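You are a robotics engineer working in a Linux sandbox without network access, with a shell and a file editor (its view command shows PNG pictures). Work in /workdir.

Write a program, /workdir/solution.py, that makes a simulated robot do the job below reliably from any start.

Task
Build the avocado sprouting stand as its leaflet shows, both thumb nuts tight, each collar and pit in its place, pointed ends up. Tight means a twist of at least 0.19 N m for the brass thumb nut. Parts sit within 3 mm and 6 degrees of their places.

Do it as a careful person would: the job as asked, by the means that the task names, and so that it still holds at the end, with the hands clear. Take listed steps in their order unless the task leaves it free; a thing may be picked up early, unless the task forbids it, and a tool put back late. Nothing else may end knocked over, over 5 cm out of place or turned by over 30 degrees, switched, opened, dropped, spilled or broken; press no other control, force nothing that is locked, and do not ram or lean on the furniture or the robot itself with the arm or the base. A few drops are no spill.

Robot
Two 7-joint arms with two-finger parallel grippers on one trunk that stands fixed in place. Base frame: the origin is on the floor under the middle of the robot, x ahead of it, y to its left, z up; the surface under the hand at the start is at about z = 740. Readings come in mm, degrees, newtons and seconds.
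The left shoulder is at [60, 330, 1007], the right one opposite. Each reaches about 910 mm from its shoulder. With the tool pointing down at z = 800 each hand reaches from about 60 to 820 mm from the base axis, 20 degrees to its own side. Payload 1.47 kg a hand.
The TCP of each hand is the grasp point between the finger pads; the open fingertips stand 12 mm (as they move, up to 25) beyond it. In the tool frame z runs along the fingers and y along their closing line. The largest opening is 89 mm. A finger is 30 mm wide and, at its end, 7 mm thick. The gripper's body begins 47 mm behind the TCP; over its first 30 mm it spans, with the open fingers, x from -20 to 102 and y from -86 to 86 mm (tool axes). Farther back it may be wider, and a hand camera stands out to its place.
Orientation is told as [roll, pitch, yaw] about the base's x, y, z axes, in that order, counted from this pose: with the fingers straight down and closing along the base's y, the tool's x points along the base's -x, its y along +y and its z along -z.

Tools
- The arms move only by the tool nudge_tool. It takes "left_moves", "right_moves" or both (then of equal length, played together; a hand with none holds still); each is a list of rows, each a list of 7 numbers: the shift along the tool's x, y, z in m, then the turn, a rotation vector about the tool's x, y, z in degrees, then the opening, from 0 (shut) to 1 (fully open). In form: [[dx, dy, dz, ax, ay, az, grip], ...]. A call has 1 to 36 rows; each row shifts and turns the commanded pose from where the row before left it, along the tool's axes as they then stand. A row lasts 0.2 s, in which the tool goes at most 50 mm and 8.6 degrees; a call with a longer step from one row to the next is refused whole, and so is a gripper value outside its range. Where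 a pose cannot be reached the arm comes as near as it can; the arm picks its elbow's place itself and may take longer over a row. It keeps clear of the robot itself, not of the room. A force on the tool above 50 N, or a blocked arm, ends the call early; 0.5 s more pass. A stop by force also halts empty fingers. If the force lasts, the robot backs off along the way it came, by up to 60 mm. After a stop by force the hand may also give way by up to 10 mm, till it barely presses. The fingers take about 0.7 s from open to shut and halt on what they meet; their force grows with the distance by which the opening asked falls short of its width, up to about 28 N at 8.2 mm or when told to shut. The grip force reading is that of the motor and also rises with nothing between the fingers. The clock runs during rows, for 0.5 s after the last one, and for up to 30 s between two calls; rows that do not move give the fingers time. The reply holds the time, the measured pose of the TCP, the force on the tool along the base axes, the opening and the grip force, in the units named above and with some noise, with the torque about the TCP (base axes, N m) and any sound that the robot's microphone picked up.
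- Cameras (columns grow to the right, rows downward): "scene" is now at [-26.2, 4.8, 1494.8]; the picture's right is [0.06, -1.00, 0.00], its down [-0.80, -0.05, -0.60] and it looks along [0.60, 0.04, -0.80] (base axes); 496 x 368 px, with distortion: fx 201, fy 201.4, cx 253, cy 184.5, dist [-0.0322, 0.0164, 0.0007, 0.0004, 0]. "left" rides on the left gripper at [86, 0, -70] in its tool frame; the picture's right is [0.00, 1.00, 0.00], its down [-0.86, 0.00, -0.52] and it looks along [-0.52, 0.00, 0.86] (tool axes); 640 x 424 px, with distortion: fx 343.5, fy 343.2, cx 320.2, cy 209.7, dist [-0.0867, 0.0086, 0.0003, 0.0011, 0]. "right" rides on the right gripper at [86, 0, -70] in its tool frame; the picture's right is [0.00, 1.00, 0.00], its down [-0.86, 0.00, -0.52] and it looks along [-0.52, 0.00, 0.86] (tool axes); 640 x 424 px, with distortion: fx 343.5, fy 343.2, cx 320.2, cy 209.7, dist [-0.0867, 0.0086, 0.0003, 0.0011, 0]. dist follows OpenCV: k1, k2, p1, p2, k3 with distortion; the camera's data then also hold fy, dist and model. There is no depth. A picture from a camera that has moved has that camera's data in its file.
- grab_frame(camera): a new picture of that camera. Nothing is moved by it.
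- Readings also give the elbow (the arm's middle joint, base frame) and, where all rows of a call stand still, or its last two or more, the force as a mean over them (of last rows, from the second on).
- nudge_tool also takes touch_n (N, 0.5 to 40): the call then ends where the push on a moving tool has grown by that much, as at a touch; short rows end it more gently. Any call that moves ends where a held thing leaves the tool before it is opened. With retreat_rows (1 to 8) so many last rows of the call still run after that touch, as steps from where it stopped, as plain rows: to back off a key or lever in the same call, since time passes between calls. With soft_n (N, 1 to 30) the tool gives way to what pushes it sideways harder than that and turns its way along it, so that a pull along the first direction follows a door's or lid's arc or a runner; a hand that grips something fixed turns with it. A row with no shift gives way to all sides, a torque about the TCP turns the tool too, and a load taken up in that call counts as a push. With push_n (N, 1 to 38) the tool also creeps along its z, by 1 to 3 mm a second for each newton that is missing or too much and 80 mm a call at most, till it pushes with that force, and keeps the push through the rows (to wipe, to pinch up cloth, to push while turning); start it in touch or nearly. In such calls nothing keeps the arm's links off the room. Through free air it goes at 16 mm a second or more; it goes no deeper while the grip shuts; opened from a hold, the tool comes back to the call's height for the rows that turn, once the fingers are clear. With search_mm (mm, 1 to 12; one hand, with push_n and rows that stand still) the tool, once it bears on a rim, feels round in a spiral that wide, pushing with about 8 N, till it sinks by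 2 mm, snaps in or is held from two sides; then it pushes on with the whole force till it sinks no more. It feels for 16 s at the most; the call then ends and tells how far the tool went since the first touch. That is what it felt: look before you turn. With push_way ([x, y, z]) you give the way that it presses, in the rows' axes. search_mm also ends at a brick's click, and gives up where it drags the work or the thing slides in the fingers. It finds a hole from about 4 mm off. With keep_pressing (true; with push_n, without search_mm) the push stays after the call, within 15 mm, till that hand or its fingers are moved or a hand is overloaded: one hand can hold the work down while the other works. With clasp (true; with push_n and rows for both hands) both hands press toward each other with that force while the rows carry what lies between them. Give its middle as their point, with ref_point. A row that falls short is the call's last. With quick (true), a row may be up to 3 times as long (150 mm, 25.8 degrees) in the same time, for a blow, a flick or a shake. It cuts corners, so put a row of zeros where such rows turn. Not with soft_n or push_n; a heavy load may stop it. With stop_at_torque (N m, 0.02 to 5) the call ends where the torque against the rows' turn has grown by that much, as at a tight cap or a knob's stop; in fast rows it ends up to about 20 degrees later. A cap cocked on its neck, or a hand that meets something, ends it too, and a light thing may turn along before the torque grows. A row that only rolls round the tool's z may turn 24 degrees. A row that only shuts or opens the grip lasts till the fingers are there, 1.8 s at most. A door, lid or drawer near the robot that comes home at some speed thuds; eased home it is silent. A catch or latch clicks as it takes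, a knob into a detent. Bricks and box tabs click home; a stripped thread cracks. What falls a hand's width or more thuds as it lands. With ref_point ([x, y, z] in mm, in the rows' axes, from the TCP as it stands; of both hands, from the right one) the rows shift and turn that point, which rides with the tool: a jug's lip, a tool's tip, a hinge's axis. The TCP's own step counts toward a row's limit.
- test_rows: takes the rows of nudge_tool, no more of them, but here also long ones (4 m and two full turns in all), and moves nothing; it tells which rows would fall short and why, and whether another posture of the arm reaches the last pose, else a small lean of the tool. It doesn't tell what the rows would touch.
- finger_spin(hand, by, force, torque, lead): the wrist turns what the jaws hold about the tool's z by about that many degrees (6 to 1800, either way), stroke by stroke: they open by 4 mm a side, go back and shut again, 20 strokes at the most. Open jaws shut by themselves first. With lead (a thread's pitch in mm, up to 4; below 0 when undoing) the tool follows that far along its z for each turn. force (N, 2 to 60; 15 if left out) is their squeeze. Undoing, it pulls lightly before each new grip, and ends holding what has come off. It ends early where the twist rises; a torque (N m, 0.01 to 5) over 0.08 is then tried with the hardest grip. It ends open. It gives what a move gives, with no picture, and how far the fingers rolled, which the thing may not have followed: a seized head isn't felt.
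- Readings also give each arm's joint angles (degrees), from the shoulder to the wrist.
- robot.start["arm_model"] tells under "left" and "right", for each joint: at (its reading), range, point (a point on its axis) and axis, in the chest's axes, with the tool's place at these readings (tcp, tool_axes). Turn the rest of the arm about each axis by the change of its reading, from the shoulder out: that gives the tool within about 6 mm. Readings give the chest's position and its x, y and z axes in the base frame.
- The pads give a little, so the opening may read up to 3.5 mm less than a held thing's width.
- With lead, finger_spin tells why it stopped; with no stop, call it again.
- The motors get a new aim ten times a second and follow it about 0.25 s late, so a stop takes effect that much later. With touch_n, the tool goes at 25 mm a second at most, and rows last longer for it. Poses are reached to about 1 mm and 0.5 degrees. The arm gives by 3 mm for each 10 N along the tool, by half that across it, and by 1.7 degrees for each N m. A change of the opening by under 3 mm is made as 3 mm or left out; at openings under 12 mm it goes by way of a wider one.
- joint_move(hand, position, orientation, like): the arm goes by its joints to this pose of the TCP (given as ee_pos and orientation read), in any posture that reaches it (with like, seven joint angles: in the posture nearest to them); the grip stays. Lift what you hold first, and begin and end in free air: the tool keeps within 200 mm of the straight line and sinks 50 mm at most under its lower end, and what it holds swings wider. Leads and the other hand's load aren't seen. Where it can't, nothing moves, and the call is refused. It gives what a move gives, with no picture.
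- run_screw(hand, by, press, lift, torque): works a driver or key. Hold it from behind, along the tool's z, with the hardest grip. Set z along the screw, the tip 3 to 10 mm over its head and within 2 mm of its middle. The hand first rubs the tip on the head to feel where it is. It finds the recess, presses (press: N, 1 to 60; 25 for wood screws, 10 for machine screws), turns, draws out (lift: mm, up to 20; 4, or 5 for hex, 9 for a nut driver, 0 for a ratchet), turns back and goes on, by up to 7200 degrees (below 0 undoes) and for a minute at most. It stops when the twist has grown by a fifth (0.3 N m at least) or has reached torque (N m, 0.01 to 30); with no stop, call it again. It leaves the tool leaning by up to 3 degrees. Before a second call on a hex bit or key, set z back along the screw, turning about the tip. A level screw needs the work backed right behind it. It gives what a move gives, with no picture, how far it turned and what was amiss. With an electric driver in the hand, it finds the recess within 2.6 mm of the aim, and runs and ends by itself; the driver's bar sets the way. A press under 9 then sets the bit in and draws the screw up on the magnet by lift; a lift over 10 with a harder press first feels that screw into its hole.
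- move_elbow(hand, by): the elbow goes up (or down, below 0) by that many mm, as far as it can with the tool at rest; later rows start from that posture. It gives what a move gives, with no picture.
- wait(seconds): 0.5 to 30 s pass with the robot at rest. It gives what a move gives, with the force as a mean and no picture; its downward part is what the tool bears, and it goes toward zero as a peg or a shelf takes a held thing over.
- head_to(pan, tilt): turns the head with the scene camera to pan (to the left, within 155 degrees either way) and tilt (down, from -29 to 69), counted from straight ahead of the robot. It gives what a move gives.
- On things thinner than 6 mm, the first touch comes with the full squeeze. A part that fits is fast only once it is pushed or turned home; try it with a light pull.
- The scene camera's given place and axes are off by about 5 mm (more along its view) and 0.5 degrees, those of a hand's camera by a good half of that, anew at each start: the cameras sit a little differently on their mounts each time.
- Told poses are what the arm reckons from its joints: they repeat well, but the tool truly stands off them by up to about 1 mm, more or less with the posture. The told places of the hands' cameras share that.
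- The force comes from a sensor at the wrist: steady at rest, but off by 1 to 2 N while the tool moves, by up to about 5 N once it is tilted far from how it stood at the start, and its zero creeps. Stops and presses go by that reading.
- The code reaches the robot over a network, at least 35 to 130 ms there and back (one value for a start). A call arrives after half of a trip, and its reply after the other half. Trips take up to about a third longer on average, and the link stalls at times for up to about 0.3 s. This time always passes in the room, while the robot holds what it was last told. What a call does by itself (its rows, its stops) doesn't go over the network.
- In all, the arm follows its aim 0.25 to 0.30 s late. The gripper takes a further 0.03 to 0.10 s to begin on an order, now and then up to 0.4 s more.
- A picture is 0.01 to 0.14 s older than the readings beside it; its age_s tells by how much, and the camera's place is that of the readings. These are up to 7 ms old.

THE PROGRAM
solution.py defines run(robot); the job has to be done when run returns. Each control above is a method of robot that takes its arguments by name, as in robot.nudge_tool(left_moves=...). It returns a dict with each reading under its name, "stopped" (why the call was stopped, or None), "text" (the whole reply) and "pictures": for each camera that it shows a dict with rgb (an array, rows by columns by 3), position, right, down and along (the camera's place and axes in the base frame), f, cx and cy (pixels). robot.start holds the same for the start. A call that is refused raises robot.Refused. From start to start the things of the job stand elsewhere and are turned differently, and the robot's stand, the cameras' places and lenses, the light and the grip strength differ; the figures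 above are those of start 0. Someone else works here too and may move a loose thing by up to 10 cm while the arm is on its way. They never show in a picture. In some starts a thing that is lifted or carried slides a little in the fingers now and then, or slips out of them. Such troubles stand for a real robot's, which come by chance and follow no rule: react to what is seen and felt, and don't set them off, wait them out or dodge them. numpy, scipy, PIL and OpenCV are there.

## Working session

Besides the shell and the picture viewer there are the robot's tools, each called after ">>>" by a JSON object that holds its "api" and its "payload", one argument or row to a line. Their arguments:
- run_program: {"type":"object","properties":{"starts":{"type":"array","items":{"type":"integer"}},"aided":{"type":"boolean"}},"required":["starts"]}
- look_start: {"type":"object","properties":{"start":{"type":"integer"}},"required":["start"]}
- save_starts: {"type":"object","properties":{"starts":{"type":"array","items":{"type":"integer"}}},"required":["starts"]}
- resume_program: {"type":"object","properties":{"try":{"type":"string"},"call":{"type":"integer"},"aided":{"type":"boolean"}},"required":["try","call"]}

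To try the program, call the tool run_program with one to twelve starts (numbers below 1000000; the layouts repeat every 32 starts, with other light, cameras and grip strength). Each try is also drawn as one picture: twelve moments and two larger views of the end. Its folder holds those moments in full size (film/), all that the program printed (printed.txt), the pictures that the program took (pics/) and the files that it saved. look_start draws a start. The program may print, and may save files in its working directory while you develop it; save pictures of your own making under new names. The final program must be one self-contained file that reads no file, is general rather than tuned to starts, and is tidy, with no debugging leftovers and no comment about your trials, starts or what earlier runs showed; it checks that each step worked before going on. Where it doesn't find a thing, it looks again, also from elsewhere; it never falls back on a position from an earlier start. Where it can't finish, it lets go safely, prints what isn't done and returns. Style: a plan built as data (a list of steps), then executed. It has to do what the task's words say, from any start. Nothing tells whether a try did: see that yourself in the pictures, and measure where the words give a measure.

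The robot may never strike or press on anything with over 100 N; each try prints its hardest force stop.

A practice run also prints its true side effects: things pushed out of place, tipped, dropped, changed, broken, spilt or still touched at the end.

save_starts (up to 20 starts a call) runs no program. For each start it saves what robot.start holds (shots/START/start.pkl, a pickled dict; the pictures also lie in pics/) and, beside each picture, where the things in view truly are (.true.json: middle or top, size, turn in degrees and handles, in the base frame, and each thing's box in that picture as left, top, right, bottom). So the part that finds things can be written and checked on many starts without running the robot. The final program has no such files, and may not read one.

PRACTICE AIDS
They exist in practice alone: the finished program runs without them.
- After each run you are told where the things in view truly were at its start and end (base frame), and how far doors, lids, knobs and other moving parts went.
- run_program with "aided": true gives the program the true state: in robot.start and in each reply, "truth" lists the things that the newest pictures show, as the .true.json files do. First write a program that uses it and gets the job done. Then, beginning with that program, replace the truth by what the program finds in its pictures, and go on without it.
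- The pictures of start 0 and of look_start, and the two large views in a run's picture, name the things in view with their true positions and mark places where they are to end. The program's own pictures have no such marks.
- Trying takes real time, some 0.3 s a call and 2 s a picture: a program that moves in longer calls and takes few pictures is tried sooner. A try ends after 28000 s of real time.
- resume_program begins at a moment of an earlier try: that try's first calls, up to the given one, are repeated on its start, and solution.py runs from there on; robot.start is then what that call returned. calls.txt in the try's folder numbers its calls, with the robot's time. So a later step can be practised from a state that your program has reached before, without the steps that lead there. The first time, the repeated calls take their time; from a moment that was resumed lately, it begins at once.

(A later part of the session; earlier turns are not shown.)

```bash
cd /workdir && cat src/00_head.py src/05_sizes.py src/10_geometry.py src/20_picture.py
```

```text
"""Build the avocado sprouting stand as its leaflet shows."""

import functools
import math

import cv2
import numpy as np
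from scipy import ndimage
from scipy.optimize import least_squares
from scipy.spatial.transform import Rotation
# ---------------------------------------------------------------- sizes (mm)
# Each part's frame stands at the middle of its foot, with z along its height.

TABLE = 740.0
BASE_HEIGHT = 22.0
POST_X = 130.0
VASE_X = 78.0
STAKE_SPOT = (39.0, 21.0)
TENON = 16.0
POST_SHOULDER = 73.0
POST_HEIGHT = 92.0
RAIL_THICKNESS = 9.0
RAIL_Z = BASE_HEIGHT - TENON + POST_SHOULDER
RAIL_TOP = RAIL_Z + RAIL_THICKNESS
VASE_Z = 18.0
VASE_HEIGHT = 100.0
SPIGOT = 7.0
COLLAR_HEIGHT = 18.0
COLLAR_Z = VASE_Z + VASE_HEIGHT - SPIGOT
PIT_Z = COLLAR_Z + 7.0
PIT_BELLY = 17.0
PIT_PROFILE = ((0, 3), (1, 6.5), (3, 10.3), (6, 13.7), (10, 16.2), (14, 17.3), (17, 17.5), (21, 17.1), (26, 15.6),
               (31, 13.0), (36, 9.3), (40, 5.4), (43, 1.5))
STAKE_Z = 4.0
STAKE_LENGTH = 200.0

FULL_OPENING = 88.8
ARM_SPAN = 648.9
WRIST_BACK = 246.8
WRIST_ASIDE = 76.0
# ---------------------------------------------------------------- geometry

TOOL_DOWN = np.diag([-1.0, 1.0, -1.0])
UP = np.array([0.0, 0.0, 1.0])


class Trouble(Exception):
    """A step did not work out."""


def unit(v):
    return v / np.maximum(np.linalg.norm(v, axis=-1, keepdims=True), 1e-9)


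def wrap(angle, period=360.0):
    return (angle + period / 2) % period - period / 2


def heading(v):
    return math.degrees(math.atan2(v[1], v[0]))


def compass(yaw):
    return np.array([math.cos(math.radians(yaw)), math.sin(math.radians(yaw)), 0.0])


def angle_between(a, b):
    return math.degrees(math.acos(np.clip(unit(a) @ unit(b), -1.0, 1.0)))


def rotation(vector):
    """The rotation matrix of a rotation vector in degrees."""
    return cv2.Rodrigues(np.radians(np.array(vector, float)))[0]


def rotation_vector(matrix):
    return Rotation.from_matrix(matrix).as_rotvec(degrees=True)


def swing(a, b):
    """The smallest rotation that takes direction a to direction b."""
    return rotation(unit(np.cross(a, b)) * angle_between(a, b))


def frame(position=(0, 0, 0), turn=None):
    pose = np.eye(4)
    pose[:3, 3] = position
    if turn is not None:
        pose[:3, :3] = turn
    return pose


def flat(x, y, z, yaw=0.0):
    return frame((x, y, z), rotation((0, 0, yaw)))


def offset(six):
    """A pose from a shift (mm) and a rotation vector (degrees)."""
    return frame(six[:3], rotation(six[3:]))


def inverse(pose):
    return frame(-pose[:3, :3].T @ pose[:3, 3], pose[:3, :3].T)


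def moved(pose, points):
    return np.asarray(points, float) @ pose[:3, :3].T + pose[:3, 3]


def shifted(pose, by):
    return frame(pose[:3, 3] + by, pose[:3, :3])


def gap(a, b):
    """The level distance between two poses."""
    return float(np.linalg.norm(a[:2, 3] - b[:2, 3]))


def tilt(pose):
    return angle_between(pose[:3, 2], UP)


def tool_turn(yaw, pitch=0.0, roll=0.0):
    """A tool orientation. A positive pitch lifts the camera's side and aims the fingers that way."""
    return rotation((0, 0, yaw)) @ rotation((roll, pitch, 0)) @ TOOL_DOWN


def tool_angles(turn):
    """The yaw, pitch and roll that tool_turn takes."""
    yaw = heading((swing(turn[:, 2], -UP) @ turn @ TOOL_DOWN)[:, 0])
    roll, pitch, _ = rotation_vector(rotation((0, 0, -yaw)) @ turn @ TOOL_DOWN)
    return np.array([yaw, pitch, roll])


def ring(radius, z, centre=(0.0, 0.0), count=32):
    a = np.arange(count) * 2 * np.pi / count
    return np.c_[centre[0] + radius * np.cos(a), centre[1] + radius * np.sin(a), np.full(count, float(z))]


def rectangle(half_x, half_y, z, centre=(0.0, 0.0)):
    return np.array([[centre[0] + i * half_x, centre[1] + j * half_y, z]
                     for i, j in ((1, -1), (1, 1), (-1, 1), (-1, -1))], float)


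def lattice(xs, ys, zs, spacing=1e9):
    """Points over the surface of a box; by default its corners."""
    axes = [np.linspace(lo, hi, max(2, int(math.ceil(abs(hi - lo) / spacing)) + 1)) for lo, hi in (xs, ys, zs)]
    points = np.stack(np.meshgrid(*axes, indexing="ij"), -1)
    outer = np.ones(points.shape[:3], bool)
    outer[1:-1, 1:-1, 1:-1] = False
    return points[outer]
# ---------------------------------------------------------------- pictures and edge fitting


class Picture:
    """One camera frame; its pose follows the latest calibration of the camera's mount."""

    def __init__(self, data, mount, tool=None, opening=0.0):
        self.rgb = np.asarray(data["rgb"])
        u, _, vt = np.linalg.svd(np.array([data["right"], data["down"], data["along"]], float).T)
        self.told = frame(data["position"], u @ vt)
        self.focal = np.array([data["f"], data.get("fy", data["f"])], float)
        self.centre = np.array([data["cx"], data["cy"]], float)
        self.distortion = np.array(data.get("dist", np.zeros(5)), float)
        self.mount, self.tool, self.opening = mount, tool, opening
        self.smooth = cv2.GaussianBlur(self.rgb.astype(np.float32), (0, 0), 0.6)
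        self.cache = {}

    @property
    def pose(self):
        return self.told @ offset(self.mount)

    @property
    def eye(self):
        return self.pose[:3, 3]

    def pixels(self, points, pose=None):
        pose = self.pose if pose is None else pose
        q = (np.asarray(points, float) - pose[:3, 3]) @ pose[:3, :3]
        depth = np.maximum(q[..., 2], 1.0)
        x, y = q[..., 0] / depth, q[..., 1] / depth
        k1, k2, p1, p2, k3 = self.distortion
        r2 = np.minimum(x * x + y * y, 3.0)
        gain = 1 + r2 * (k1 + r2 * (k2 + r2 * k3))
        bent = np.stack([x * gain + 2 * p1 * x * y + p2 * (r2 + 2 * x * x),
                         y * gain + p1 * (r2 + 2 * y * y) + 2 * p2 * x * y], -1)
        return bent * self.focal + self.centre

    def rays(self, pixels):
        pixels = np.asarray(pixels, float)
        plain = cv2.undistortPointsIter(((pixels - self.centre) / self.focal).reshape(-1, 1, 2), np.eye(3),
                                        self.distortion, None, None, (3, 30, 1e-7)).reshape(-1, 2)
        return unit(np.c_[plain, np.ones(len(plain))] @ self.pose[:3, :3].T).reshape(pixels.shape[:-1] + (3,))

    def on_level(self, pixels, z):
        rays = self.rays(pixels)
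        return self.eye + rays * ((z - self.eye[2]) / np.minimum(rays[..., 2], -0.02))[..., None]

    def sample(self, image, pixels, outside=0.0):
        pixels = np.clip(pixels, -1e4, 1e4).astype(np.float32)
        grid = pixels if pixels.ndim == 3 else pixels.reshape(1, -1, 2)
        values = cv2.remap(image, grid[..., 0], grid[..., 1], cv2.INTER_LINEAR, borderValue=outside)
        return values.reshape(pixels.shape[:-1] + image.shape[2:])

    def cover(self, pieces, grow=0):
        """The mask of what convex pieces, given by their corner points, cover."""
        mask = np.zeros(self.rgb.shape[:2], np.uint8)
        pose = self.pose
        for points in pieces:
            points = points[(points - pose[:3, 3]) @ pose[:3, 2] > 12]
            if len(points) > 2:
                corners = np.clip(self.pixels(points, pose), -3000, 3000) * 16
                cv2.fillConvexPoly(mask, cv2.convexHull(corners.astype(np.int32)), 1, shift=4)
        return cv2.dilate(mask, np.ones((2 * grow + 1,) * 2, np.uint8)) > 0

    @property
    def clear(self):
        """1 where neither the fingers nor the picture's border are in the way."""
        if "clear" not in self.cache:
            mask = np.zeros(self.rgb.shape[:2], np.float32)
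            mask[3:-3, 3:-3] = 1
            if self.tool is not None:
                mask[self.cover([moved(self.tool, p) for p in finger_pieces(self.opening)], 4)] = 0
            self.cache["clear"] = mask
        return self.cache["clear"]

    def layer(self, name):
        if name not in self.cache:
            self.cache[name] = LAYERS[name](self).astype(np.float32)
        return self.cache[name]


class Edges:
    """Points on a model's edges (in its own frame), their directions, and the layer that is high to their left."""

    def __init__(self, points, tangents, layer):
        self.points, self.tangents, self.layer = points, tangents, layer


def loop_edges(corners, layer, spacing=2.0, trim=0.0, inward=True):
    """Edges along a closed loop that runs anticlockwise as the camera sees it."""
    corners = corners if inward else corners[::-1]
    points, tangents = [], []
    for a, b in zip(corners, np.roll(corners, -1, 0)):
        length = np.linalg.norm(b - a)
        if length > 2 * trim + 1e-6:
            count = max(1, int((length - 2 * trim) / spacing))
            along = trim + (np.arange(count) + 0.5) / count * (length - 2 * trim)
            points.append(a + np.outer(along / length, b - a))
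            tangents.append(np.tile((b - a) / length, (count, 1)))
    if not points:
        return Edges(np.zeros((0, 3)), np.zeros((0, 3)), layer)
    return Edges(np.vstack(points), np.vstack(tangents), layer)


def outline_edges(picture, pose, pieces, spacing=2.0):
    """The silhouette of a body made of convex pieces, each given as (corner points, layer)."""
    to_camera = inverse(picture.pose) @ pose

    def plain(points):
        q = moved(to_camera, points)
        return (1000 * q[:, :2] / np.maximum(q[:, 2:], 1.0)).astype(np.float32)

    hulls = [points[cv2.convexHull(plain(points), clockwise=True, returnPoints=False)[:, 0]] for points, _ in pieces]
    result = []
    for index, (hull, (_, layer)) in enumerate(zip(hulls, pieces)):
        if layer is None:
            continue
        edges = loop_edges(hull, layer, spacing)
        keep = np.ones(len(edges.points), bool)
        for other in hulls[:index] + hulls[index + 1:]:
            a = plain(other)
            along = unit(np.roll(a, -1, 0) - a)
            apart = plain(edges.points)[:, None] - a
            keep &= (along[:, 0] * apart[..., 1] - along[:, 1] * apart[..., 0]).max(1) > 5
        result.append(Edges(edges.points[keep], edges.tangents[keep], layer))
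    return result


class Matches:
    """Where a model's edge points were found in one picture."""

    def __init__(self, picture, pose, edge_sets, reach, clear=None):
        self.picture = picture
        clear = picture.clear if clear is None else clear
        steps = np.arange(-reach - 3.0, reach + 3.01, 0.5)
        found = [np.zeros((0, 8))]
        self.offered = 0
        for edges in edge_sets:
            if not len(edges.points):
                continue
            at = picture.pixels(moved(pose, edges.points))
            along = unit(picture.pixels(moved(pose, edges.points + 0.2 * edges.tangents)) - at)
            normal = np.c_[-along[:, 1], along[:, 0]]
            lines = at[:, None] + steps[:, None] * normal[:, None]
            free = picture.sample(clear, lines) > 0.99
            usable = ndimage.minimum_filter1d(free, 9, axis=1) & (np.abs(steps) <= reach)
            self.offered += int(usable[:, len(steps) // 2].sum())
            fall = -ndimage.gaussian_filter1d(picture.sample(picture.layer(edges.layer), lines), 2.0, 1, 1) * 7
            fall = np.where(usable, fall, 0)
            rows = np.arange(len(at))
            best = np.argmax(np.minimum(fall, 1.0 + 0.1 * fall) * (1 - 0.3 * (steps / reach) ** 2), 1)
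            strength = fall[rows, best]
            slope = np.linalg.norm(ndimage.gaussian_filter1d(picture.sample(picture.smooth, lines), 1.2, 1, 1), axis=2)
            near = np.abs(np.arange(len(steps)) - best[:, None]) <= 2
            peak = np.clip(np.argmax(slope * near, 1), 1, len(steps) - 2)
            before, top, after = (slope[rows, peak + k] for k in (-1, 0, 1))
            shift = steps[peak] + 0.5 * np.clip(0.5 * (after - before) / np.maximum(2 * top - before - after, 1e-6), -1, 1)
            weight = np.clip((strength - 0.1) / 0.4, 0, 1)
            found.append(np.c_[edges.points, at + shift[:, None] * normal, normal, weight][weight > 0])
        found = np.vstack(found)
        self.points, self.targets, self.normals, self.weights = found[:, :3], found[:, 3:5], found[:, 5:7], found[:, 7]

    def misses(self, pose, camera=None):
        return np.sum((self.picture.pixels(moved(pose, self.points), camera) - self.targets) * self.normals, 1)

    def residuals(self, pose, scale, camera=None):
        """Robust residuals: far misses count for little."""
        misses = self.misses(pose, camera)
        return np.sign(misses) * np.sqrt(self.weights * np.log1p((misses / scale) ** 2)) * scale

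    def support(self, pose):
        return float(np.sum((np.abs(self.misses(pose)) < 1.2) * np.minimum(2 * self.weights, 1)))


def fit_pose(pictures, edges_of, place, spread, reaches=(8, 4, 2), masks=None):
    """Fit place(x) to the pictures, with x expected within spread of zero. Gives the pose and the share of edges that agree."""
    spread = np.asarray(spread, float)
    x = np.zeros(len(spread))
    masks = masks or [None] * len(pictures)
    for reach in reaches:
        pose = place(x)
        matches = [Matches(p, pose, edges_of(p, pose), reach, m) for p, m in zip(pictures, masks)]
        scale = max(0.6, reach / 4)

        def residuals(y):
            trial = place(y)
            return np.concatenate([m.residuals(trial, scale) for m in matches] + [y / spread])

        x = least_squares(residuals, x, x_scale=spread, diff_step=None, max_nfev=12).x
    pose = place(x)
    return pose, sum(m.support(pose) for m in matches) / max(sum(m.offered for m in matches), 25)
```

```bash
cd /workdir && cat src/25_colour.py src/30_models.py src/35_calibration.py src/50_hand.py
```

```text
# ---------------------------------------------------------------- colours


def ramp(values, zero, one):
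    return np.clip((values - zero) / (one - zero), 0.0, 1.0)


def tone(picture):
    """Redness, blueness and lightness (all logarithmic), counted from the table top's colour in this picture."""
    logs = np.log(picture.smooth + 8)
    values = np.dstack([logs[..., 0] - logs[..., 1], logs[..., 2] - logs[..., 1], logs[..., 1]])
    rows, columns = np.mgrid[2:values.shape[0]:5, 2:values.shape[1]:5]
    spots = picture.on_level(np.dstack([columns, rows]), TABLE)
    some = cv2.blur(values, (3, 3))[rows, columns]
    grey = ((np.abs(some[..., :2] - (-0.01, -0.04)).max(2) < 0.14) & (picture.clear[rows, columns] > 0)
            & (some[..., 2] > math.log(55)) & (some[..., 2] < math.log(240)))
    near = grey & (spots[..., 0] > 240) & (spots[..., 0] < 800) & (np.abs(spots[..., 1]) < 560)
    some = some[near if near.sum() > 150 else grey]
    if len(some) < 20:
        return values - (-0.01, -0.04, 5.0)
    counts, reds, blues = np.histogram2d(some[:, 0], some[:, 1], 50, [[-0.25, 0.25]] * 2)
    i, j = np.unravel_index(ndimage.gaussian_filter(counts, 1.5).argmax(), counts.shape)
    return values - np.median(some[np.hypot(some[:, 0] - reds[i] - 0.005, some[:, 1] - blues[j] - 0.005) < 0.04], 0)


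def by_tone(rule):
    return lambda picture: rule(*cv2.split(picture.layer("tone")))


LAYERS = {
    "tone": tone,
    "dark": by_tone(lambda red, blue, light: -1.5 * light),
    "black": by_tone(lambda red, blue, light: ramp(light, -0.5, -1.1)),
    "warm": by_tone(lambda red, blue, light: ramp(red, 0.02, 0.2)),
    "walnut": by_tone(lambda red, blue, light: ramp(red, 0.06, 0.18) * ramp(blue + 0.9 * red, -0.14, -0.05)
                      * ramp(light, 0.25, 0.0)),
    "pine": by_tone(lambda red, blue, light: ramp(blue + 0.9 * red, -0.06, -0.13) * ramp(blue, -0.62, -0.48)
                    * ramp(red, 0.3, 0.24) * ramp(red, 0.02, 0.08)),
    "brass": by_tone(lambda red, blue, light: ramp(blue, -0.35, -0.7) * ramp(red, -0.05, 0.03)),
    "yellow": by_tone(lambda red, blue, light: ramp(blue, -0.35, -0.65) * ramp(red, -0.05, 0.03)),
    "teal": by_tone(lambda red, blue, light: ramp(red, -0.15, -0.42) * ramp(blue, -0.3, -0.15)),
    "white": by_tone(lambda red, blue, light: ramp(light, -0.05, 0.3) * ramp(np.hypot(red - 0.02, blue + 0.03), 0.17, 0.09)),
    "glass": by_tone(lambda red, blue, light: ramp(-red, 0.01, 0.1)),
    "pit": by_tone(lambda red, blue, light: ramp(red, 0.2, 0.34) * ramp(blue, -0.22, -0.34) * ramp(blue, -0.75, -0.6)),
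    "green": by_tone(lambda red, blue, light: ramp(red, 0.02, -0.1) * ramp(blue, -0.15, -0.35)),
    "bamboo": by_tone(lambda red, blue, light: ramp(blue, -0.15, -0.5)),
}
# ---------------------------------------------------------------- shapes


def finger_reach(opening):
    """How far the fingertips stand beyond the TCP; they swing forward on their links as they close."""
    return math.sqrt(55.0 ** 2 - (opening / 2 - 8.9) ** 2) - 30.0


def finger_pieces(opening, spacing=1e9):
    """The fingers as convex pieces in the tool's frame."""
    tip, inner = finger_reach(opening) - 1.5, opening / 2
    pieces = [lattice((-15, 15), (inner, inner + 7), (tip - 38, tip), spacing),
              lattice((-12, 12), (inner + 7, inner + 13), (tip - 40, tip - 10), spacing),
              lattice((-15, 15), (inner + 3, inner + 20), (tip - 54, tip - 35), spacing),
              lattice((-10, 10), (inner + 16, inner + 34), (tip - 66, tip - 44), 2 * spacing),
              lattice((-9, 9), (inner + 30, inner + 46), (tip - 84, tip - 56), 2 * spacing)]
    return pieces + [p * (1, -1, 1) for p in pieces]


GRIPPER_BODY = np.vstack([lattice((-21, 28), (-52, 52), (-80, -47), 14), lattice((-38, 38), (-52, 52), (-160, -80), 25),
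                          lattice((-58, -33), (-20, 20), (-120, -82), 14), lattice((74, 110), (-16, 16), (-100, -62), 14),
                          lattice((38, 74), (-6, 6), (-122, -92), 16)]
                         + [ring(46, z, count=12) for z in (-180, -210, -240, -270)])


@functools.lru_cache(maxsize=None)
def gripper_cloud(opening):
    return np.vstack(finger_pieces(opening, 8) + [GRIPPER_BODY])


def drum(radius, low, high):
    return np.vstack([ring(radius, low), ring(radius, high)])


EGG = np.vstack([ring(radius, z, count=24) for z, radius in PIT_PROFILE])


class Kind:
    """What a sort of part looks like and how it is held.

    pieces: its convex pieces, each with the layer that shows it (or None).
    rims: loops on an upper face as (corners, layer, whether that layer is high inside).
    column: (radius, from, to) along its axis, for keeping clear of it.
    width: its width between the pads. low: the height on it that the fingers reach down to.
    """

    def __init__(self, pieces, column, width, low, rims=(), spacing=1.5):
        self.pieces, self.column, self.width, self.low = pieces, column, width, low
        self.rims, self.spacing = rims, spacing
        corners = np.vstack([points for points, _ in pieces])
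        self.height = corners[:, 2].max()
        self.cloud = np.vstack([ring(radius, z, count=8) for radius, a, b in column for z in np.linspace(a, b, 4)]
                               or [lattice(*zip(corners.min(0), corners.max(0)), 15)])

    def edges(self, picture, pose):
        edges = outline_edges(picture, pose, self.pieces, self.spacing)
        eye = moved(inverse(pose), picture.eye)
        for corners, layer, inside in self.rims:
            if eye[2] > corners[0, 2] + 15:
                edges.append(loop_edges(corners, layer, 1.0, 1.5 if len(corners) == 4 else 0.0, inside))
        return edges


def collar_kind(colour):
    return Kind([(drum(28, SPIGOT, COLLAR_HEIGHT), colour), (drum(19.5, 0, SPIGOT), None)],
                [(28, SPIGOT, COLLAR_HEIGHT), (19.5, 0, SPIGOT)], 56, 3.5)


def pit_kind(root, stem, leaves):
    column = [(14, 0, 8), (17.5, 8, 26), (12, 26, 43)]
    column += [(3, -root, 0), (3, 43, 43 + stem)] if stem else []
    column += [(leaves, 28 + stem, 43 + stem)] if leaves else []
    return Kind([(EGG, "pit")], column, 35, PIT_BELLY - 4)


BASE = Kind([(lattice((-147, 147), (-42, 42), (0, BASE_HEIGHT)), "warm")], [], 84, 3,
            [(rectangle(7.25, 7.25, BASE_HEIGHT, (x, 0)), "dark", True) for x in (-POST_X, POST_X)]
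            + [(ring(3.5, BASE_HEIGHT, STAKE_SPOT, 16), "dark", True)], 3.0)
RAIL = Kind([(lattice((-145, 145), (-30, 30), (0, RAIL_THICKNESS)), "walnut")], [], 60, 1.5,
            [(ring(3.5, RAIL_THICKNESS, (x, 0), 16), "dark", True) for x in (-POST_X, POST_X)], 3.0)
POST = Kind([(lattice((-10, 10), (-10, 10), (TENON, POST_SHOULDER)), "walnut"),
             (lattice((-7, 7), (-7, 7), (0, TENON)), None), (drum(3, POST_SHOULDER, POST_HEIGHT), None)],
            [(9, 0, TENON), (13, TENON, POST_SHOULDER), (4, POST_SHOULDER, POST_HEIGHT)], 20, 48)
NUT = Kind([(drum(12, 0, 16), "brass")], [(12, 0, 16)], 24, 3.5)
VASE = Kind([(drum(23, 0, VASE_HEIGHT), "glass")], [(23, 0, VASE_HEIGHT)], 46, 76, spacing=2.5)
STAKE = Kind([(drum(3, 0, STAKE_LENGTH), "bamboo")], [(4, 0, STAKE_LENGTH)], 6, 176, spacing=2.5)
COLLARS = {colour: collar_kind(colour) for colour in ("white", "teal", "yellow")}
PITS = {"bare": pit_kind(0, 0, 0), "sprouted": pit_kind(26, 22, 0), "leafy": pit_kind(40, 76, 22)}
# ---------------------------------------------------------------- calibration


def fingertip_edges(opening):
    """The edges of the open fingers that a hand's camera sees against the table."""
    tip = finger_reach(opening) - 1.8
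    share = np.linspace(0, 1, 12)[:, None]
    edges = []
    for side in (1, -1):
        y = side * opening / 2
        for ends in (((-14.1, y, tip - 22), (-14.1, y, tip - 4)), ((-10, y, tip), (11, y, tip)),
                     ((15, y + side * 1.5, tip), (15, y + side * 5, tip))):
            a, b = np.array(ends[::-side], float)
            edges.append(Edges(a + share * (b - a), np.tile(unit(b - a), (len(share), 1)), "black"))
    return edges


def calibrate(pictures, base):
    """Fit a hand camera's mount to its own fingers and to the stand's base. Gives the base's pose as that hand has it."""
    mount = pictures[0].mount
    everywhere = np.ones(pictures[0].rgb.shape[:2], np.float32)
    spread = np.r_[3, 3, 6, 0.4, 0.4, 0.4, 10, 10, 1.5, 3, np.full(3 * len(pictures), 0.3)]
    x = np.r_[mount, np.zeros(len(spread) - 6)]

    def bases(y):
        return [shifted(base @ flat(*y[6:10]), slack) for slack in y[10:].reshape(-1, 3)]

    for finger_range, base_range in ((30, 0), (12, 12), (6, 6), (3, 3), (2, 2)):
        fingers = [Matches(p, p.tool, fingertip_edges(p.opening), finger_range, everywhere)
                   for p in pictures if p.opening > 85]
        boards = [Matches(p, pose, BASE.edges(p, pose), base_range) for p, pose in zip(pictures, bases(x)) if base_range]

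        def residuals(y):
            seat = offset(y[:6])
            terms = [m.residuals(m.picture.tool, max(1.0, finger_range / 3), m.picture.told @ seat) for m in fingers]
            terms += [m.residuals(pose, max(0.5, base_range / 4), m.picture.told @ seat)
                      for m, pose in zip(boards, bases(y))]
            return np.concatenate(terms + [y / spread])

        x = least_squares(residuals, x, x_scale=spread, max_nfev=15).x
        mount[:] = x[:6]
    agreement = sum(m.support(pose) for m, pose in zip(boards, bases(x))) / max(sum(m.offered for m in boards), 100)
    return base @ flat(*x[6:10]), agreement
# ---------------------------------------------------------------- one arm


class Hand:
    """An arm with its gripper and camera."""

    def __init__(self, link, name, side):
        self.link, self.name, self.side = link, name, side
        self.shoulder = np.array([60.0, 330.0 * side, 1007.0])
        self.mount = np.zeros(6)
        self.seats = []
        self.aim = self.pose
        self.asked = FULL_OPENING
        self.part = None
        self.hold = None

    def reading(self, name):
        return self.link.reply[f"{self.name}_{name}"]

    @property
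    def pose(self):
        turn = Rotation.from_euler("xyz", self.reading("orientation"), degrees=True).as_matrix()
        return frame(self.reading("ee_pos"), turn @ TOOL_DOWN)

    @property
    def opening(self):
        return float(self.reading("gripper_width"))

    @property
    def force(self):
        return np.array(self.reading("ft_force"), float)

    def wrist(self, tool):
        flange = tool[:3, 3] - WRIST_BACK * tool[:3, 2]
        inward = unit((self.shoulder - flange) * (1, 1, 0))
        lean = tool[:3, 2] - UP
        return flange + WRIST_ASIDE * (inward - lean * (inward @ tool[:3, 2]) / max(1 - tool[2, 2], 0.1))

    def spare_reach(self, tool):
        return ARM_SPAN - float(np.linalg.norm(self.wrist(tool) - self.shoulder))

    def bearing(self, tool):
        return heading(tool[:3, 3] - WRIST_BACK * tool[:3, 2] - self.shoulder)

    def twist(self, tool):
        """About where the last joint stands at this pose; it ends near 175 degrees either way."""
        return wrap(tool_angles(tool[:3, :3])[0] - self.bearing(tool) - 180)

    def within_reach(self, tool, spare=8.0):
        """The pose, drawn toward the shoulder as far as the arm's length demands."""
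        for _ in range(4):
            lack = spare - self.spare_reach(tool)
            if lack <= 0.2:
                break
            tool = shifted(tool, 1.05 * lack * unit((self.shoulder - self.wrist(tool)) * (1, 1, 0)))
        return tool

    def line(self, start, end, stride=45.0, sweep=8.0):
        """Poses from start to end, turning the way that the last joint allows."""
        a, b = tool_angles(start[:3, :3]), tool_angles(end[:3, :3])
        around = self.twist(end) - self.twist(start) + wrap(self.bearing(end) - self.bearing(start))
        b[0] = a[0] + (wrap(b[0] - a[0]) if abs(wrap(b[0] - a[0])) < 20 else around)
        shift = end[:3, 3] - start[:3, 3]
        count = int(max(1, math.ceil(np.linalg.norm(shift) / stride), math.ceil(np.linalg.norm(b - a) / sweep)))
        return [frame(start[:3, 3] + shift * k, tool_turn(*(a + (b - a) * k))) for k in np.arange(1, count + 1) / count]

    def rows(self, path, start=None):
        rows, last = [], self.aim if start is None else start
        grip = float(np.clip(self.asked / FULL_OPENING, 0, 1))
        for pose in path:
            step = inverse(last) @ pose
            count = math.ceil(max(np.linalg.norm(step[:3, 3]) / 49, np.linalg.norm(rotation_vector(step[:3, :3])) / 8.5, 0.5))
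            for k in range(1, count + 1):
                nearer = pose if k == count else last @ frame(step[:3, 3] / (count - k + 1),
                                                              rotation(rotation_vector(step[:3, :3]) / (count - k + 1)))
                piece = inverse(last) @ nearer
                rows.append([*map(float, piece[:3, 3] / 1000), *map(float, rotation_vector(piece[:3, :3])), grip])
                last, step = nearer, inverse(nearer) @ pose
        return rows

    def play(self, path, **options):
        """Send the tool through the poses. Gives why it was stopped, or None."""
        rows = self.rows(path)
        for first in range(0, len(rows), 36):
            stopped = self.link.call("nudge_tool", **{f"{self.name}_moves": rows[first:first + 36]}, **options)["stopped"]
            if stopped:
                break
        miss = inverse(path[-1]) @ self.pose
        six = np.r_[miss[:3, 3], rotation_vector(miss[:3, :3])]
        if stopped or "push_n" in options or np.linalg.norm(six[:3]) > 5 or np.linalg.norm(six[3:]) > 2:
            self.aim = self.pose
        else:
            self.aim = path[-1] @ offset(0.4 * six)
        return stopped

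    def move(self, goal, stride=45.0, **options):
        return self.play(self.line(self.aim, goal, stride), **options)

    def set_opening(self, width):
        self.asked = float(np.clip(width, 0, FULL_OPENING))
        self.link.call("nudge_tool", **{f"{self.name}_moves": self.rows([self.aim] * 2)})

    def picture(self):
        data = self.link.robot.grab_frame(camera=self.name)["pictures"][self.name]
        picture = Picture(data, self.mount, self.pose, self.opening)
        seat = inverse(self.pose) @ picture.told
        self.seats.append(np.r_[seat[:3, 3], rotation_vector(seat[:3, :3])])
        picture.tool = picture.told @ inverse(offset(np.median(self.seats, 0)))
        return picture


class Link:
    """The robot, with its latest readings."""

    def __init__(self, robot):
        self.robot = robot
        self.reply = robot.start

    def call(self, control, **arguments):
        try:
            self.reply = getattr(self.robot, control)(**arguments)
        except self.robot.Refused as refusal:
            raise Trouble(f"{control} was refused: {refusal}") from refusal
        return self.reply
```

```bash
cd /workdir && cat dev/env.py dev/truth.py dev/collect.py dev/cam.py dev/mont.py; cat dev/t_cal2.py; ls runs; ls start0/pics; ls runs/008_start34; cat shots/0/pics/000_scene.true.json | head -c 3000
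```

```text
import sys,glob,pickle,os,time,json
sys.path.insert(0,'/workdir/dev')
for _f in sorted(glob.glob('/workdir/src/*.py')): exec(compile(open(_f).read(),_f,'exec'))
from truth import layout,named
np.set_printoptions(precision=2,suppress=True,linewidth=200)
def load(f,mount=None):
    data,_,r=pickle.load(open(f,'rb'))
    h=min(('left','right'),key=lambda h:np.linalg.norm(np.array(r[h+'_ee_pos'])-data['position']))
    tool=frame(r[h+'_ee_pos'],Rotation.from_euler('xyz',r[h+'_orientation'],degrees=True).as_matrix()@TOOL_DOWN)
    p=Picture(data,np.zeros(6) if mount is None else mount,tool,r[h+'_gripper_width']); p.hand=h; p.name=f; return p
def draw(p,pose,edges,matches=None,scale=2,im=None):
    if im is None: im=cv2.resize(p.rgb[:,:,::-1].copy(),None,fx=scale,fy=scale,interpolation=cv2.INTER_CUBIC)
    f=lambda u:(int((u[0]+.5)*scale),int((u[1]+.5)*scale))
    for e in edges:
        for u in p.pixels(moved(pose,e.points)): cv2.circle(im,f(np.clip(u,-5000,5000)),1,(0,255,0),-1)
    if matches is not None:
        for u in matches.targets: cv2.circle(im,f(u),1,(0,0,255),-1)
    return im
def tile(ims,cols,out='/workdir/pics/m.png'):
    H=max(i.shape[0] for i in ims);W=max(i.shape[1] for i in ims)
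    ims=[np.pad(i,((0,H-i.shape[0]),(0,W-i.shape[1]),(0,0))) for i in ims]
    while len(ims)%cols: ims.append(np.zeros_like(ims[0]))
    cv2.imwrite(out,np.vstack([np.hstack(ims[i:i+cols]) for i in range(0,len(ims),cols)]))
import json,numpy as np
def layout(s):
    th={}
    for c in ['scene','left','right']:
        for t in json.load(open(f'/workdir/shots/{s%32}/pics/000_{c}.true.json'))['things']:
            th[(t['name'],tuple(t['centre']))]=t
    return list(th.values())
def named(L,key): return [t for t in L if key in t['name']]
import pickle
SHOULDER={'left':np.array([60.,330,1007]),'right':np.array([60.,-330,1007])}
class H:
    def __init__(s,robot,name):
        s.r=robot; s.n=name; s.last=robot.start; s.aim=s.pose(); s.grip=1.0
    def pose(s):
        return frame(s.last[s.n+'_ee_pos'],Rotation.from_euler('xyz',s.last[s.n+'_orientation'],degrees=True).as_matrix()@TOOL_DOWN)
    def turn(s,T):
        return wrap(tool_angles(T[:3,:3])[0]-heading(T[:3,3]-SHOULDER[s.n])-180)
    def go(s,T,grip=None):
        if grip is not None: s.grip=grip
        A=s.aim; a=tool_angles(A[:3,:3]); b=tool_angles(T[:3,:3])
        b[0]=a[0]+s.turn(T)-s.turn(A)+wrap(heading(T[:3,3]-SHOULDER[s.n])-heading(A[:3,3]-SHOULDER[s.n]))
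        n=int(max(1,np.ceil(np.linalg.norm(T[:3,3]-A[:3,3])/45),np.ceil(np.linalg.norm(b-a)/8.3)))
        rows=[];P=A
        for i in range(1,n+1):
            Q=frame(A[:3,3]+(T[:3,3]-A[:3,3])*i/n,tool_turn(*(a+(b-a)*i/n))); D=inverse(P)@Q; P=Q
            rows.append(list(D[:3,3]/1000)+list(rotation_vector(D[:3,:3]))+[s.grip])
        rows.append([0]*6+[s.grip])
        for i in range(0,len(rows),36): s.last=s.r.nudge_tool(**{s.n+'_moves':rows[i:i+36]})
        s.aim=T; e=inverse(T)@s.pose()
        if np.linalg.norm(e[:3,3])>2.5 or np.linalg.norm(rotation_vector(e[:3,:3]))>1.5:
            print('short',s.n,T[:3,3].round(),b.round(),e[:3,3].round(1),s.last['stopped'],s.last[s.n+'_joint angles']); s.aim=s.pose()
    def snap(s,name,cam=None):
        f=s.r.grab_frame(camera=cam or s.n)
        pickle.dump((f['pictures'][cam or s.n],None,{k:v for k,v in s.last.items() if k!='pictures'}),open(name+'.pkl','wb'))
    def view(s,cam_pos,yaw,pitch,name):
        R=tool_turn(yaw,pitch); s.go(frame(np.array(cam_pos)-R@[86,0,-70],R)); s.snap(name)
def run(robot):
    L,Rr=H(robot,'left'),H(robot,'right')
    base=np.array([t for t in robot.start['truth'] if 'base' in t['name']][0]['centre'])
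    for h,sg in ((L,1),(Rr,-1)):
        h.last=robot.joint_move(hand=h.n,position=[412,330*sg,1046],orientation=[0,31,180],like=[0,-50,0,155,0,44,0]); h.aim=h.pose()
        print(h.last['time_s'],h.last[h.n+'_joint angles'],h.last['stopped'])
        h.view([450,330*sg,1150],180,31,h.n+'_near')
    L.snap('scene','scene')
    for h,sg in ((L,1),(Rr,-1)):
        h.view([740,330*sg,1150],180,31,h.n+'_far')
        h.view([690,50*sg,1150],180,31,h.n+'_midfar')
        S=SHOULDER[h.n]; d=base-S; d[2]=0; dist=np.linalg.norm(d); p=S+unit(d)*min(dist,670); p[2]=960; az=heading(d)
        for k,t in enumerate((-135,-45,45,135)):
            h.go(frame(p,tool_turn(az+180+t,0)),grip=(1,0.6,0.25,1)[k]); h.snap(f'{h.n}_spin{k}')
        h.view([base[0]-20,base[1]+40*sg,1010],180,31,h.n+'_top')
        h.view([450,50*sg,1150],180,31,h.n+'_midnear')
        h.go(frame([400,400*sg,1050],tool_turn(180,31)))
import numpy as np, cv2, pickle, json
class Cam:
    def __init__(s,pic):
        s.rgb=pic['rgb']; s.p=np.array(pic['position'],float)
        M=np.array([pic['right'],pic['down'],pic['along']],float); u,_,vt=np.linalg.svd(M); s.R=u@vt
        s.K=np.array([[pic['f'],0,pic['cx']],[0,pic.get('fy',pic['f']),pic['cy']],[0,0,1.]]); s.d=np.array(pic['dist'],float)
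    def px(s,P):
        q=(np.asarray(P,float)-s.p)@s.R.T; z=np.maximum(q[...,2],1e-3); x=q[...,0]/z; y=q[...,1]/z
        r2=np.minimum(x*x+y*y,3); k1,k2,p1,p2,k3=s.d; g=1+r2*(k1+r2*(k2+r2*k3))
        return np.stack([s.K[0,0]*(x*g+2*p1*x*y+p2*(r2+2*x*x))+s.K[0,2], s.K[1,1]*(y*g+p1*(r2+2*y*y)+2*p2*x*y)+s.K[1,2]],-1)
    def ray(s,uv):
        uv=np.asarray(uv,float); n=cv2.undistortPointsIter(uv.reshape(-1,1,2),s.K,s.d,None,None,(3,30,1e-6)).reshape(-1,2)
        d=np.c_[n,np.ones(len(n))]@s.R; return (d/np.linalg.norm(d,axis=1,keepdims=True)).reshape(uv.shape[:-1]+(3,))
    def at(s,uv,z):
        d=s.ray(uv); return s.p+d*((z-s.p[2])/d[...,2])[...,None]
    def rect(s,o,ex,ey,hx,hy,res):
        a,b=np.meshgrid(np.arange(-hx,hx+1e-6,res),np.arange(-hy,hy+1e-6,res))
        uv=s.px(np.array(o)+a[...,None]*np.array(ex)+b[...,None]*np.array(ey)).astype(np.float32)
        return cv2.remap(s.rgb,uv[...,0],uv[...,1],cv2.INTER_CUBIC)
def load(f): return Cam(pickle.load(open(f,'rb'))[0])
def loadpng(f):
    j=json.load(open(f[:-4]+'.json')); j['rgb']=cv2.imread(f)[:,:,::-1].copy(); return Cam(j)
def grid(im,hx,hy,res,step=10):
    im=np.ascontiguousarray(im[:,:,::-1])
    for x in range(-(int(hx)//step)*step,int(hx)+1,step):
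        u=int(round((x+hx)/res)); cv2.line(im,(u,0),(u,8),(0,0,255),1); cv2.putText(im,str(x),(u-10,20),0,0.33,(0,0,255),1)
        for y in range(-(int(hy)//step)*step,int(hy)+1,step): cv2.circle(im,(u,int(round((y+hy)/res))),1,(0,255,0),-1)
    for y in range(-(int(hy)//step)*step,int(hy)+1,step):
        cv2.putText(im,str(y),(0,int(round((y+hy)/res))+3),0,0.33,(0,0,255),1)
    return im
import sys,pickle,cv2,numpy as np
# usage: mont.py out cols scale files...
out,cols,sc=sys.argv[1],int(sys.argv[2]),float(sys.argv[3])
ims=[]
for f in sys.argv[4:]:
    crop=None
    if ':' in f: f,c=f.split(':'); crop=list(map(int,c.split(',')))
    im=pickle.load(open(f,'rb'))[0]['rgb'][:,:,::-1] if f.endswith('pkl') else cv2.imread(f)
    if crop: im=im[crop[1]:crop[3],crop[0]:crop[2]]
    im=cv2.resize(np.ascontiguousarray(im),None,fx=sc,fy=sc,interpolation=cv2.INTER_CUBIC if sc>1 else cv2.INTER_AREA)
    cv2.putText(im,f.split('/')[-1][:-4],(4,14),0,0.5,(0,0,255),1); ims.append(im)
H=max(i.shape[0] for i in ims);W=max(i.shape[1] for i in ims)
ims=[np.pad(i,((0,H-i.shape[0]),(0,W-i.shape[1]),(0,0))) for i in ims]
while len(ims)%cols: ims.append(np.zeros_like(ims[0]))
cv2.imwrite(out,np.vstack([np.hstack(ims[i:i+cols]) for i in range(0,len(ims),cols)]))
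exec(open('/workdir/dev/env.py').read())
cal=pickle.load(open('/workdir/dev/cal.pkl','rb'))
LAYERS['black']=by_tone(lambda r,b,l: ramp(l,-0.5,-1.1))
def fe(w,q):
    tip=finger_reach(w)+q[1]; out=[]
    for sg in (1,-1):
        y=sg*w/2
        for a,b in (((q[0],y,tip-22),(q[0],y,tip-4)),((-10,y,tip),(11,y,tip)),((q[2],y+sg*1.5,tip),(q[2],y+sg*5,tip))):
            a,b=np.array(a,float),np.array(b,float)
            if sg>0: a,b=b,a
            t=np.linspace(0,1,12)[:,None]; out.append(Edges(a+t*(b-a),np.tile(unit(b-a),(12,1)),'black'))
    return out
q=np.array([-14.1,-1.8,15.0])
def dd(s): return f'/workdir/runs/007_start33' if s==33 else f'/workdir/runs/008_start{s}'
one=np.ones((424,640),np.float32); FM=[]
for (s,h),(m,B) in cal.items():
    mount=m.copy(); f0=np.array([343.5,343.2])
    P=[load(f'{dd(s)}/{h}_{n}.pkl',mount) for n in ('spin0','spin1','spin2','spin3','top','midfar','midnear')]
    F=[p for p in P if p.opening>88]
    x=np.r_[m,np.zeros(5+3*len(P))]
    for reach in (9,4,2):
        poses=lambda x:[shifted(B@flat(x[6],x[7],x[9],x[8]),x[11+3*i:14+3*i]) for i in range(len(P))]
        M=[Matches(p,T,base_edges(p,T),reach) for p,T in zip(P,poses(x))]
        MF=[Matches(p,p.tool,fe(p.opening,q),reach,one) for p in F]
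        def res(x):
            for p in P: p.focal=f0*(1+x[10]/100)
            return np.concatenate([m.residuals(T,max(.5,reach/4),m.picture.told@offset(x[:6]))*.5 for m,T in zip(M,poses(x))]+[m.residuals(m.picture.tool,max(1,reach/3),m.picture.told@offset(x[:6]))*.5 for m in MF]+[x[:3]/10,x[3:6]/2,x[9:11]/5,x[11:]/.3])
        x=least_squares(res,x,max_nfev=15).x; res(x); mount[:]=x[:6]
    fm=np.nanmedian([[np.median(Matches(p,p.tool,[e],3,one).misses(p.tool)) for e in fe(p.opening,q)] for p in F],0); FM.append(fm)
    print(s,h[0],x[:6],'dz,f%',x[9:11],'fing',fm,'rms %.2f'%np.mean([np.median(np.abs(m.misses(T))) for m,T in zip(M,poses(x))]),'view %.2f'%np.std(x[11:]))
print(np.nanmean(FM,0))
002_start1
004_start1
005_start1
006_start1
007_start33
007_start34
008_start34
008_start35
008_start39
008_start41
008_start42
008_start48
008_start50
008_start55
000_left.json
000_left.png
000_right.json
000_right.png
000_scene.json
000_scene.png
calls.txt
film
film.png
left_far.pkl
left_midfar.pkl
left_midnear.pkl
left_near.pkl
left_spin0.pkl
left_spin1.pkl
left_spin2.pkl
left_spin3.pkl
left_top.pkl
pics
printed.txt
right_far.pkl
right_midfar.pkl
right_midnear.pkl
right_near.pkl
right_spin0.pkl
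right_spin1.pkl
right_spin2.pkl
right_spin3.pkl
right_top.pkl
scene.pkl
solution.py
{"time_s": 0.0, "things": [{"name": "sprouting stand base", "centre": [648.0, 29.0, 751.0], "size": [294.0, 84.0, 22.0], "yaw": -89.0, "tilt": 0, "foot_top_z": [740.0, 762.0], "box": [225, 157, 287, 175]}, {"name": "stand post", "centre": [418.0, 202.0, 791.0], "size": [20.0, 20.0, 92.0], "yaw": -118.0, "tilt": 0, "foot_top_z": [745.0, 837.0], "box": [207, 190, 215, 204]}, {"name": "stand post", "centre": [392.0, 152.0, 791.0], "size": [20.0, 20.0, 92.0], "yaw": -118.0, "tilt": 0, "foot_top_z": [745.0, 837.0], "box": [218, 197, 226, 210]}, {"name": "vase rail", "centre": [439.0, 26.0, 749.0], "size": [290.0, 60.0, 9.0], "yaw": 175.0, "tilt": 2, "foot_top_z": [740.0, 758.0], "box": [241, 174, 265, 235]}, {"name": "glass vase", "centre": [650.0, 361.0, 790.0], "size": [46.0, 46.0, 100.0], "yaw": 98.0, "tilt": 0, "foot_top_z": [740.0, 840.0], "box": [181, 144, 196, 165]}, {"name": "white pit collar", "centre": [588.0, -343.0, 749.0], "size": [56.0, 56.0, 18.0], "yaw": -146.0, "tilt": 0, "foot_top_z": [740.0, 758.0], "box": [328, 175, 340, 185]}, {"name": "bare avocado pit", "centre": [742.0, -251.0, 809.0], "size": [35.0, 35.0, 43.0], "yaw": -87.0, "tilt": 0, "foot_top_z": [787.0, 830.0]}, {"name": "glass vase", "centre": [744.0, 45.0, 790.0], "size": [46.0, 46.0, 100.0], "yaw": 136.0, "tilt": 0, "foot_top_z": [740.0, 840.0], "box": [250, 136, 260, 155]}, {"name": "teal pit collar", "centre": [393.0, -107.0, 749.0], "size": [56.0, 56.0, 18.0], "yaw": -110.0, "tilt": 0, "foot_top_z": [740.0, 758.0], "box": [278, 206, 292, 219]}, {"name": "sprouted avocado pit", "centre": [746.0, -311.0, 807.0], "size": [35.0, 35.0, 91.0], "yaw": -87.0, "tilt": 0, "foot_top_z": [761.0, 852.0]}, {"name": "glass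 vase", "centre": [745.0, 182.0, 790.0], "size": [46.0, 46.0, 100.0], "yaw": 75.0, "tilt": 0, "foot_top_z": [740.0, 840.0]}, {"name": "yellow pit collar", "centre": [547.0, -160.0, 749.0], "size": [56.0, 56.0, 18.0], "yaw": -99.0, "tilt": 0, "foot_top_z": [740.0, 758.0], "box": [290, 179, 302, 189]}, {"name": "leafy avocado pit", "centre": [536.0, -249.0, 755.0], "size": [40.0, 35.0, 158.0], "yaw": 111.0, "tilt": 93, "foot_top_z": [725.0, 785.0], "box": [304, 171, 324, 201]}, {"name": "bamboo stake", "centre": [748.0, -347.0, 852.0], "size": [6.0, 6.0, 200.0], "yaw": -87.0, "tilt": 0, "foot_top_z": [752.0, 952.0]}, {"name": "brass thumb nut", "centre": [619.0, 464.0, 748.0], "size": [24.0, 24.0, 16.0], "yaw": -163.0, "tilt": 0, "foot_top_z": [740.0, 756.0], "box": [166, 162, 171, 167]}, {"name": "brass thumb nut", "centre": [724.0, 265.0, 748.0], "size": [24.0, 24.0, 16.0], "yaw": -159.0, "tilt": 0, "foot_top_z": [740.0, 756.0]}]}
```

View /workdir/start0/pics/000_scene.png

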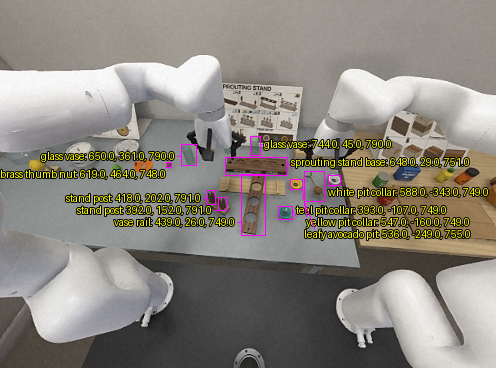

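```bash
cd /workdir && python dev/mont.py pics/m.png 3 1 runs/008_start34/{left_far,left_midfar,right_far,left_near,left_midnear,right_near}.pkl && cat runs/008_start34/calls.txt | head -20; cat runs/008_start34/printed.txt; nproc; free -g
```

```text
1 3.7 s joint_move
2 4.7 s nudge_tool
3 4.8 s grab_frame
4 8.6 s joint_move
5 9.6 s nudge_tool
6 9.7 s grab_frame
7 9.7 s grab_frame
8 12.1 s nudge_tool
9 12.2 s grab_frame
10 14.4 s nudge_tool
11 14.4 s grab_frame
12 19.4 s nudge_tool
13 19.5 s grab_frame
14 22.5 s nudge_tool
15 22.5 s grab_frame
16 25.5 s nudge_tool
17 25.6 s grab_frame
18 28.6 s nudge_tool
19 28.6 s grab_frame
20 32.2 s nudge_tool
3.7 [-0.1, -50.2, 0.0, 155.6, 0.1, 43.6, -0.1] None
8.6 [-0.6, -50.0, 0.5, 155.4, 0.7, 43.8, -0.6] None
2
               total        used        free      shared  buff/cache   available
Mem:               3           0           3           0           0           3
Swap:              0           0           0
```

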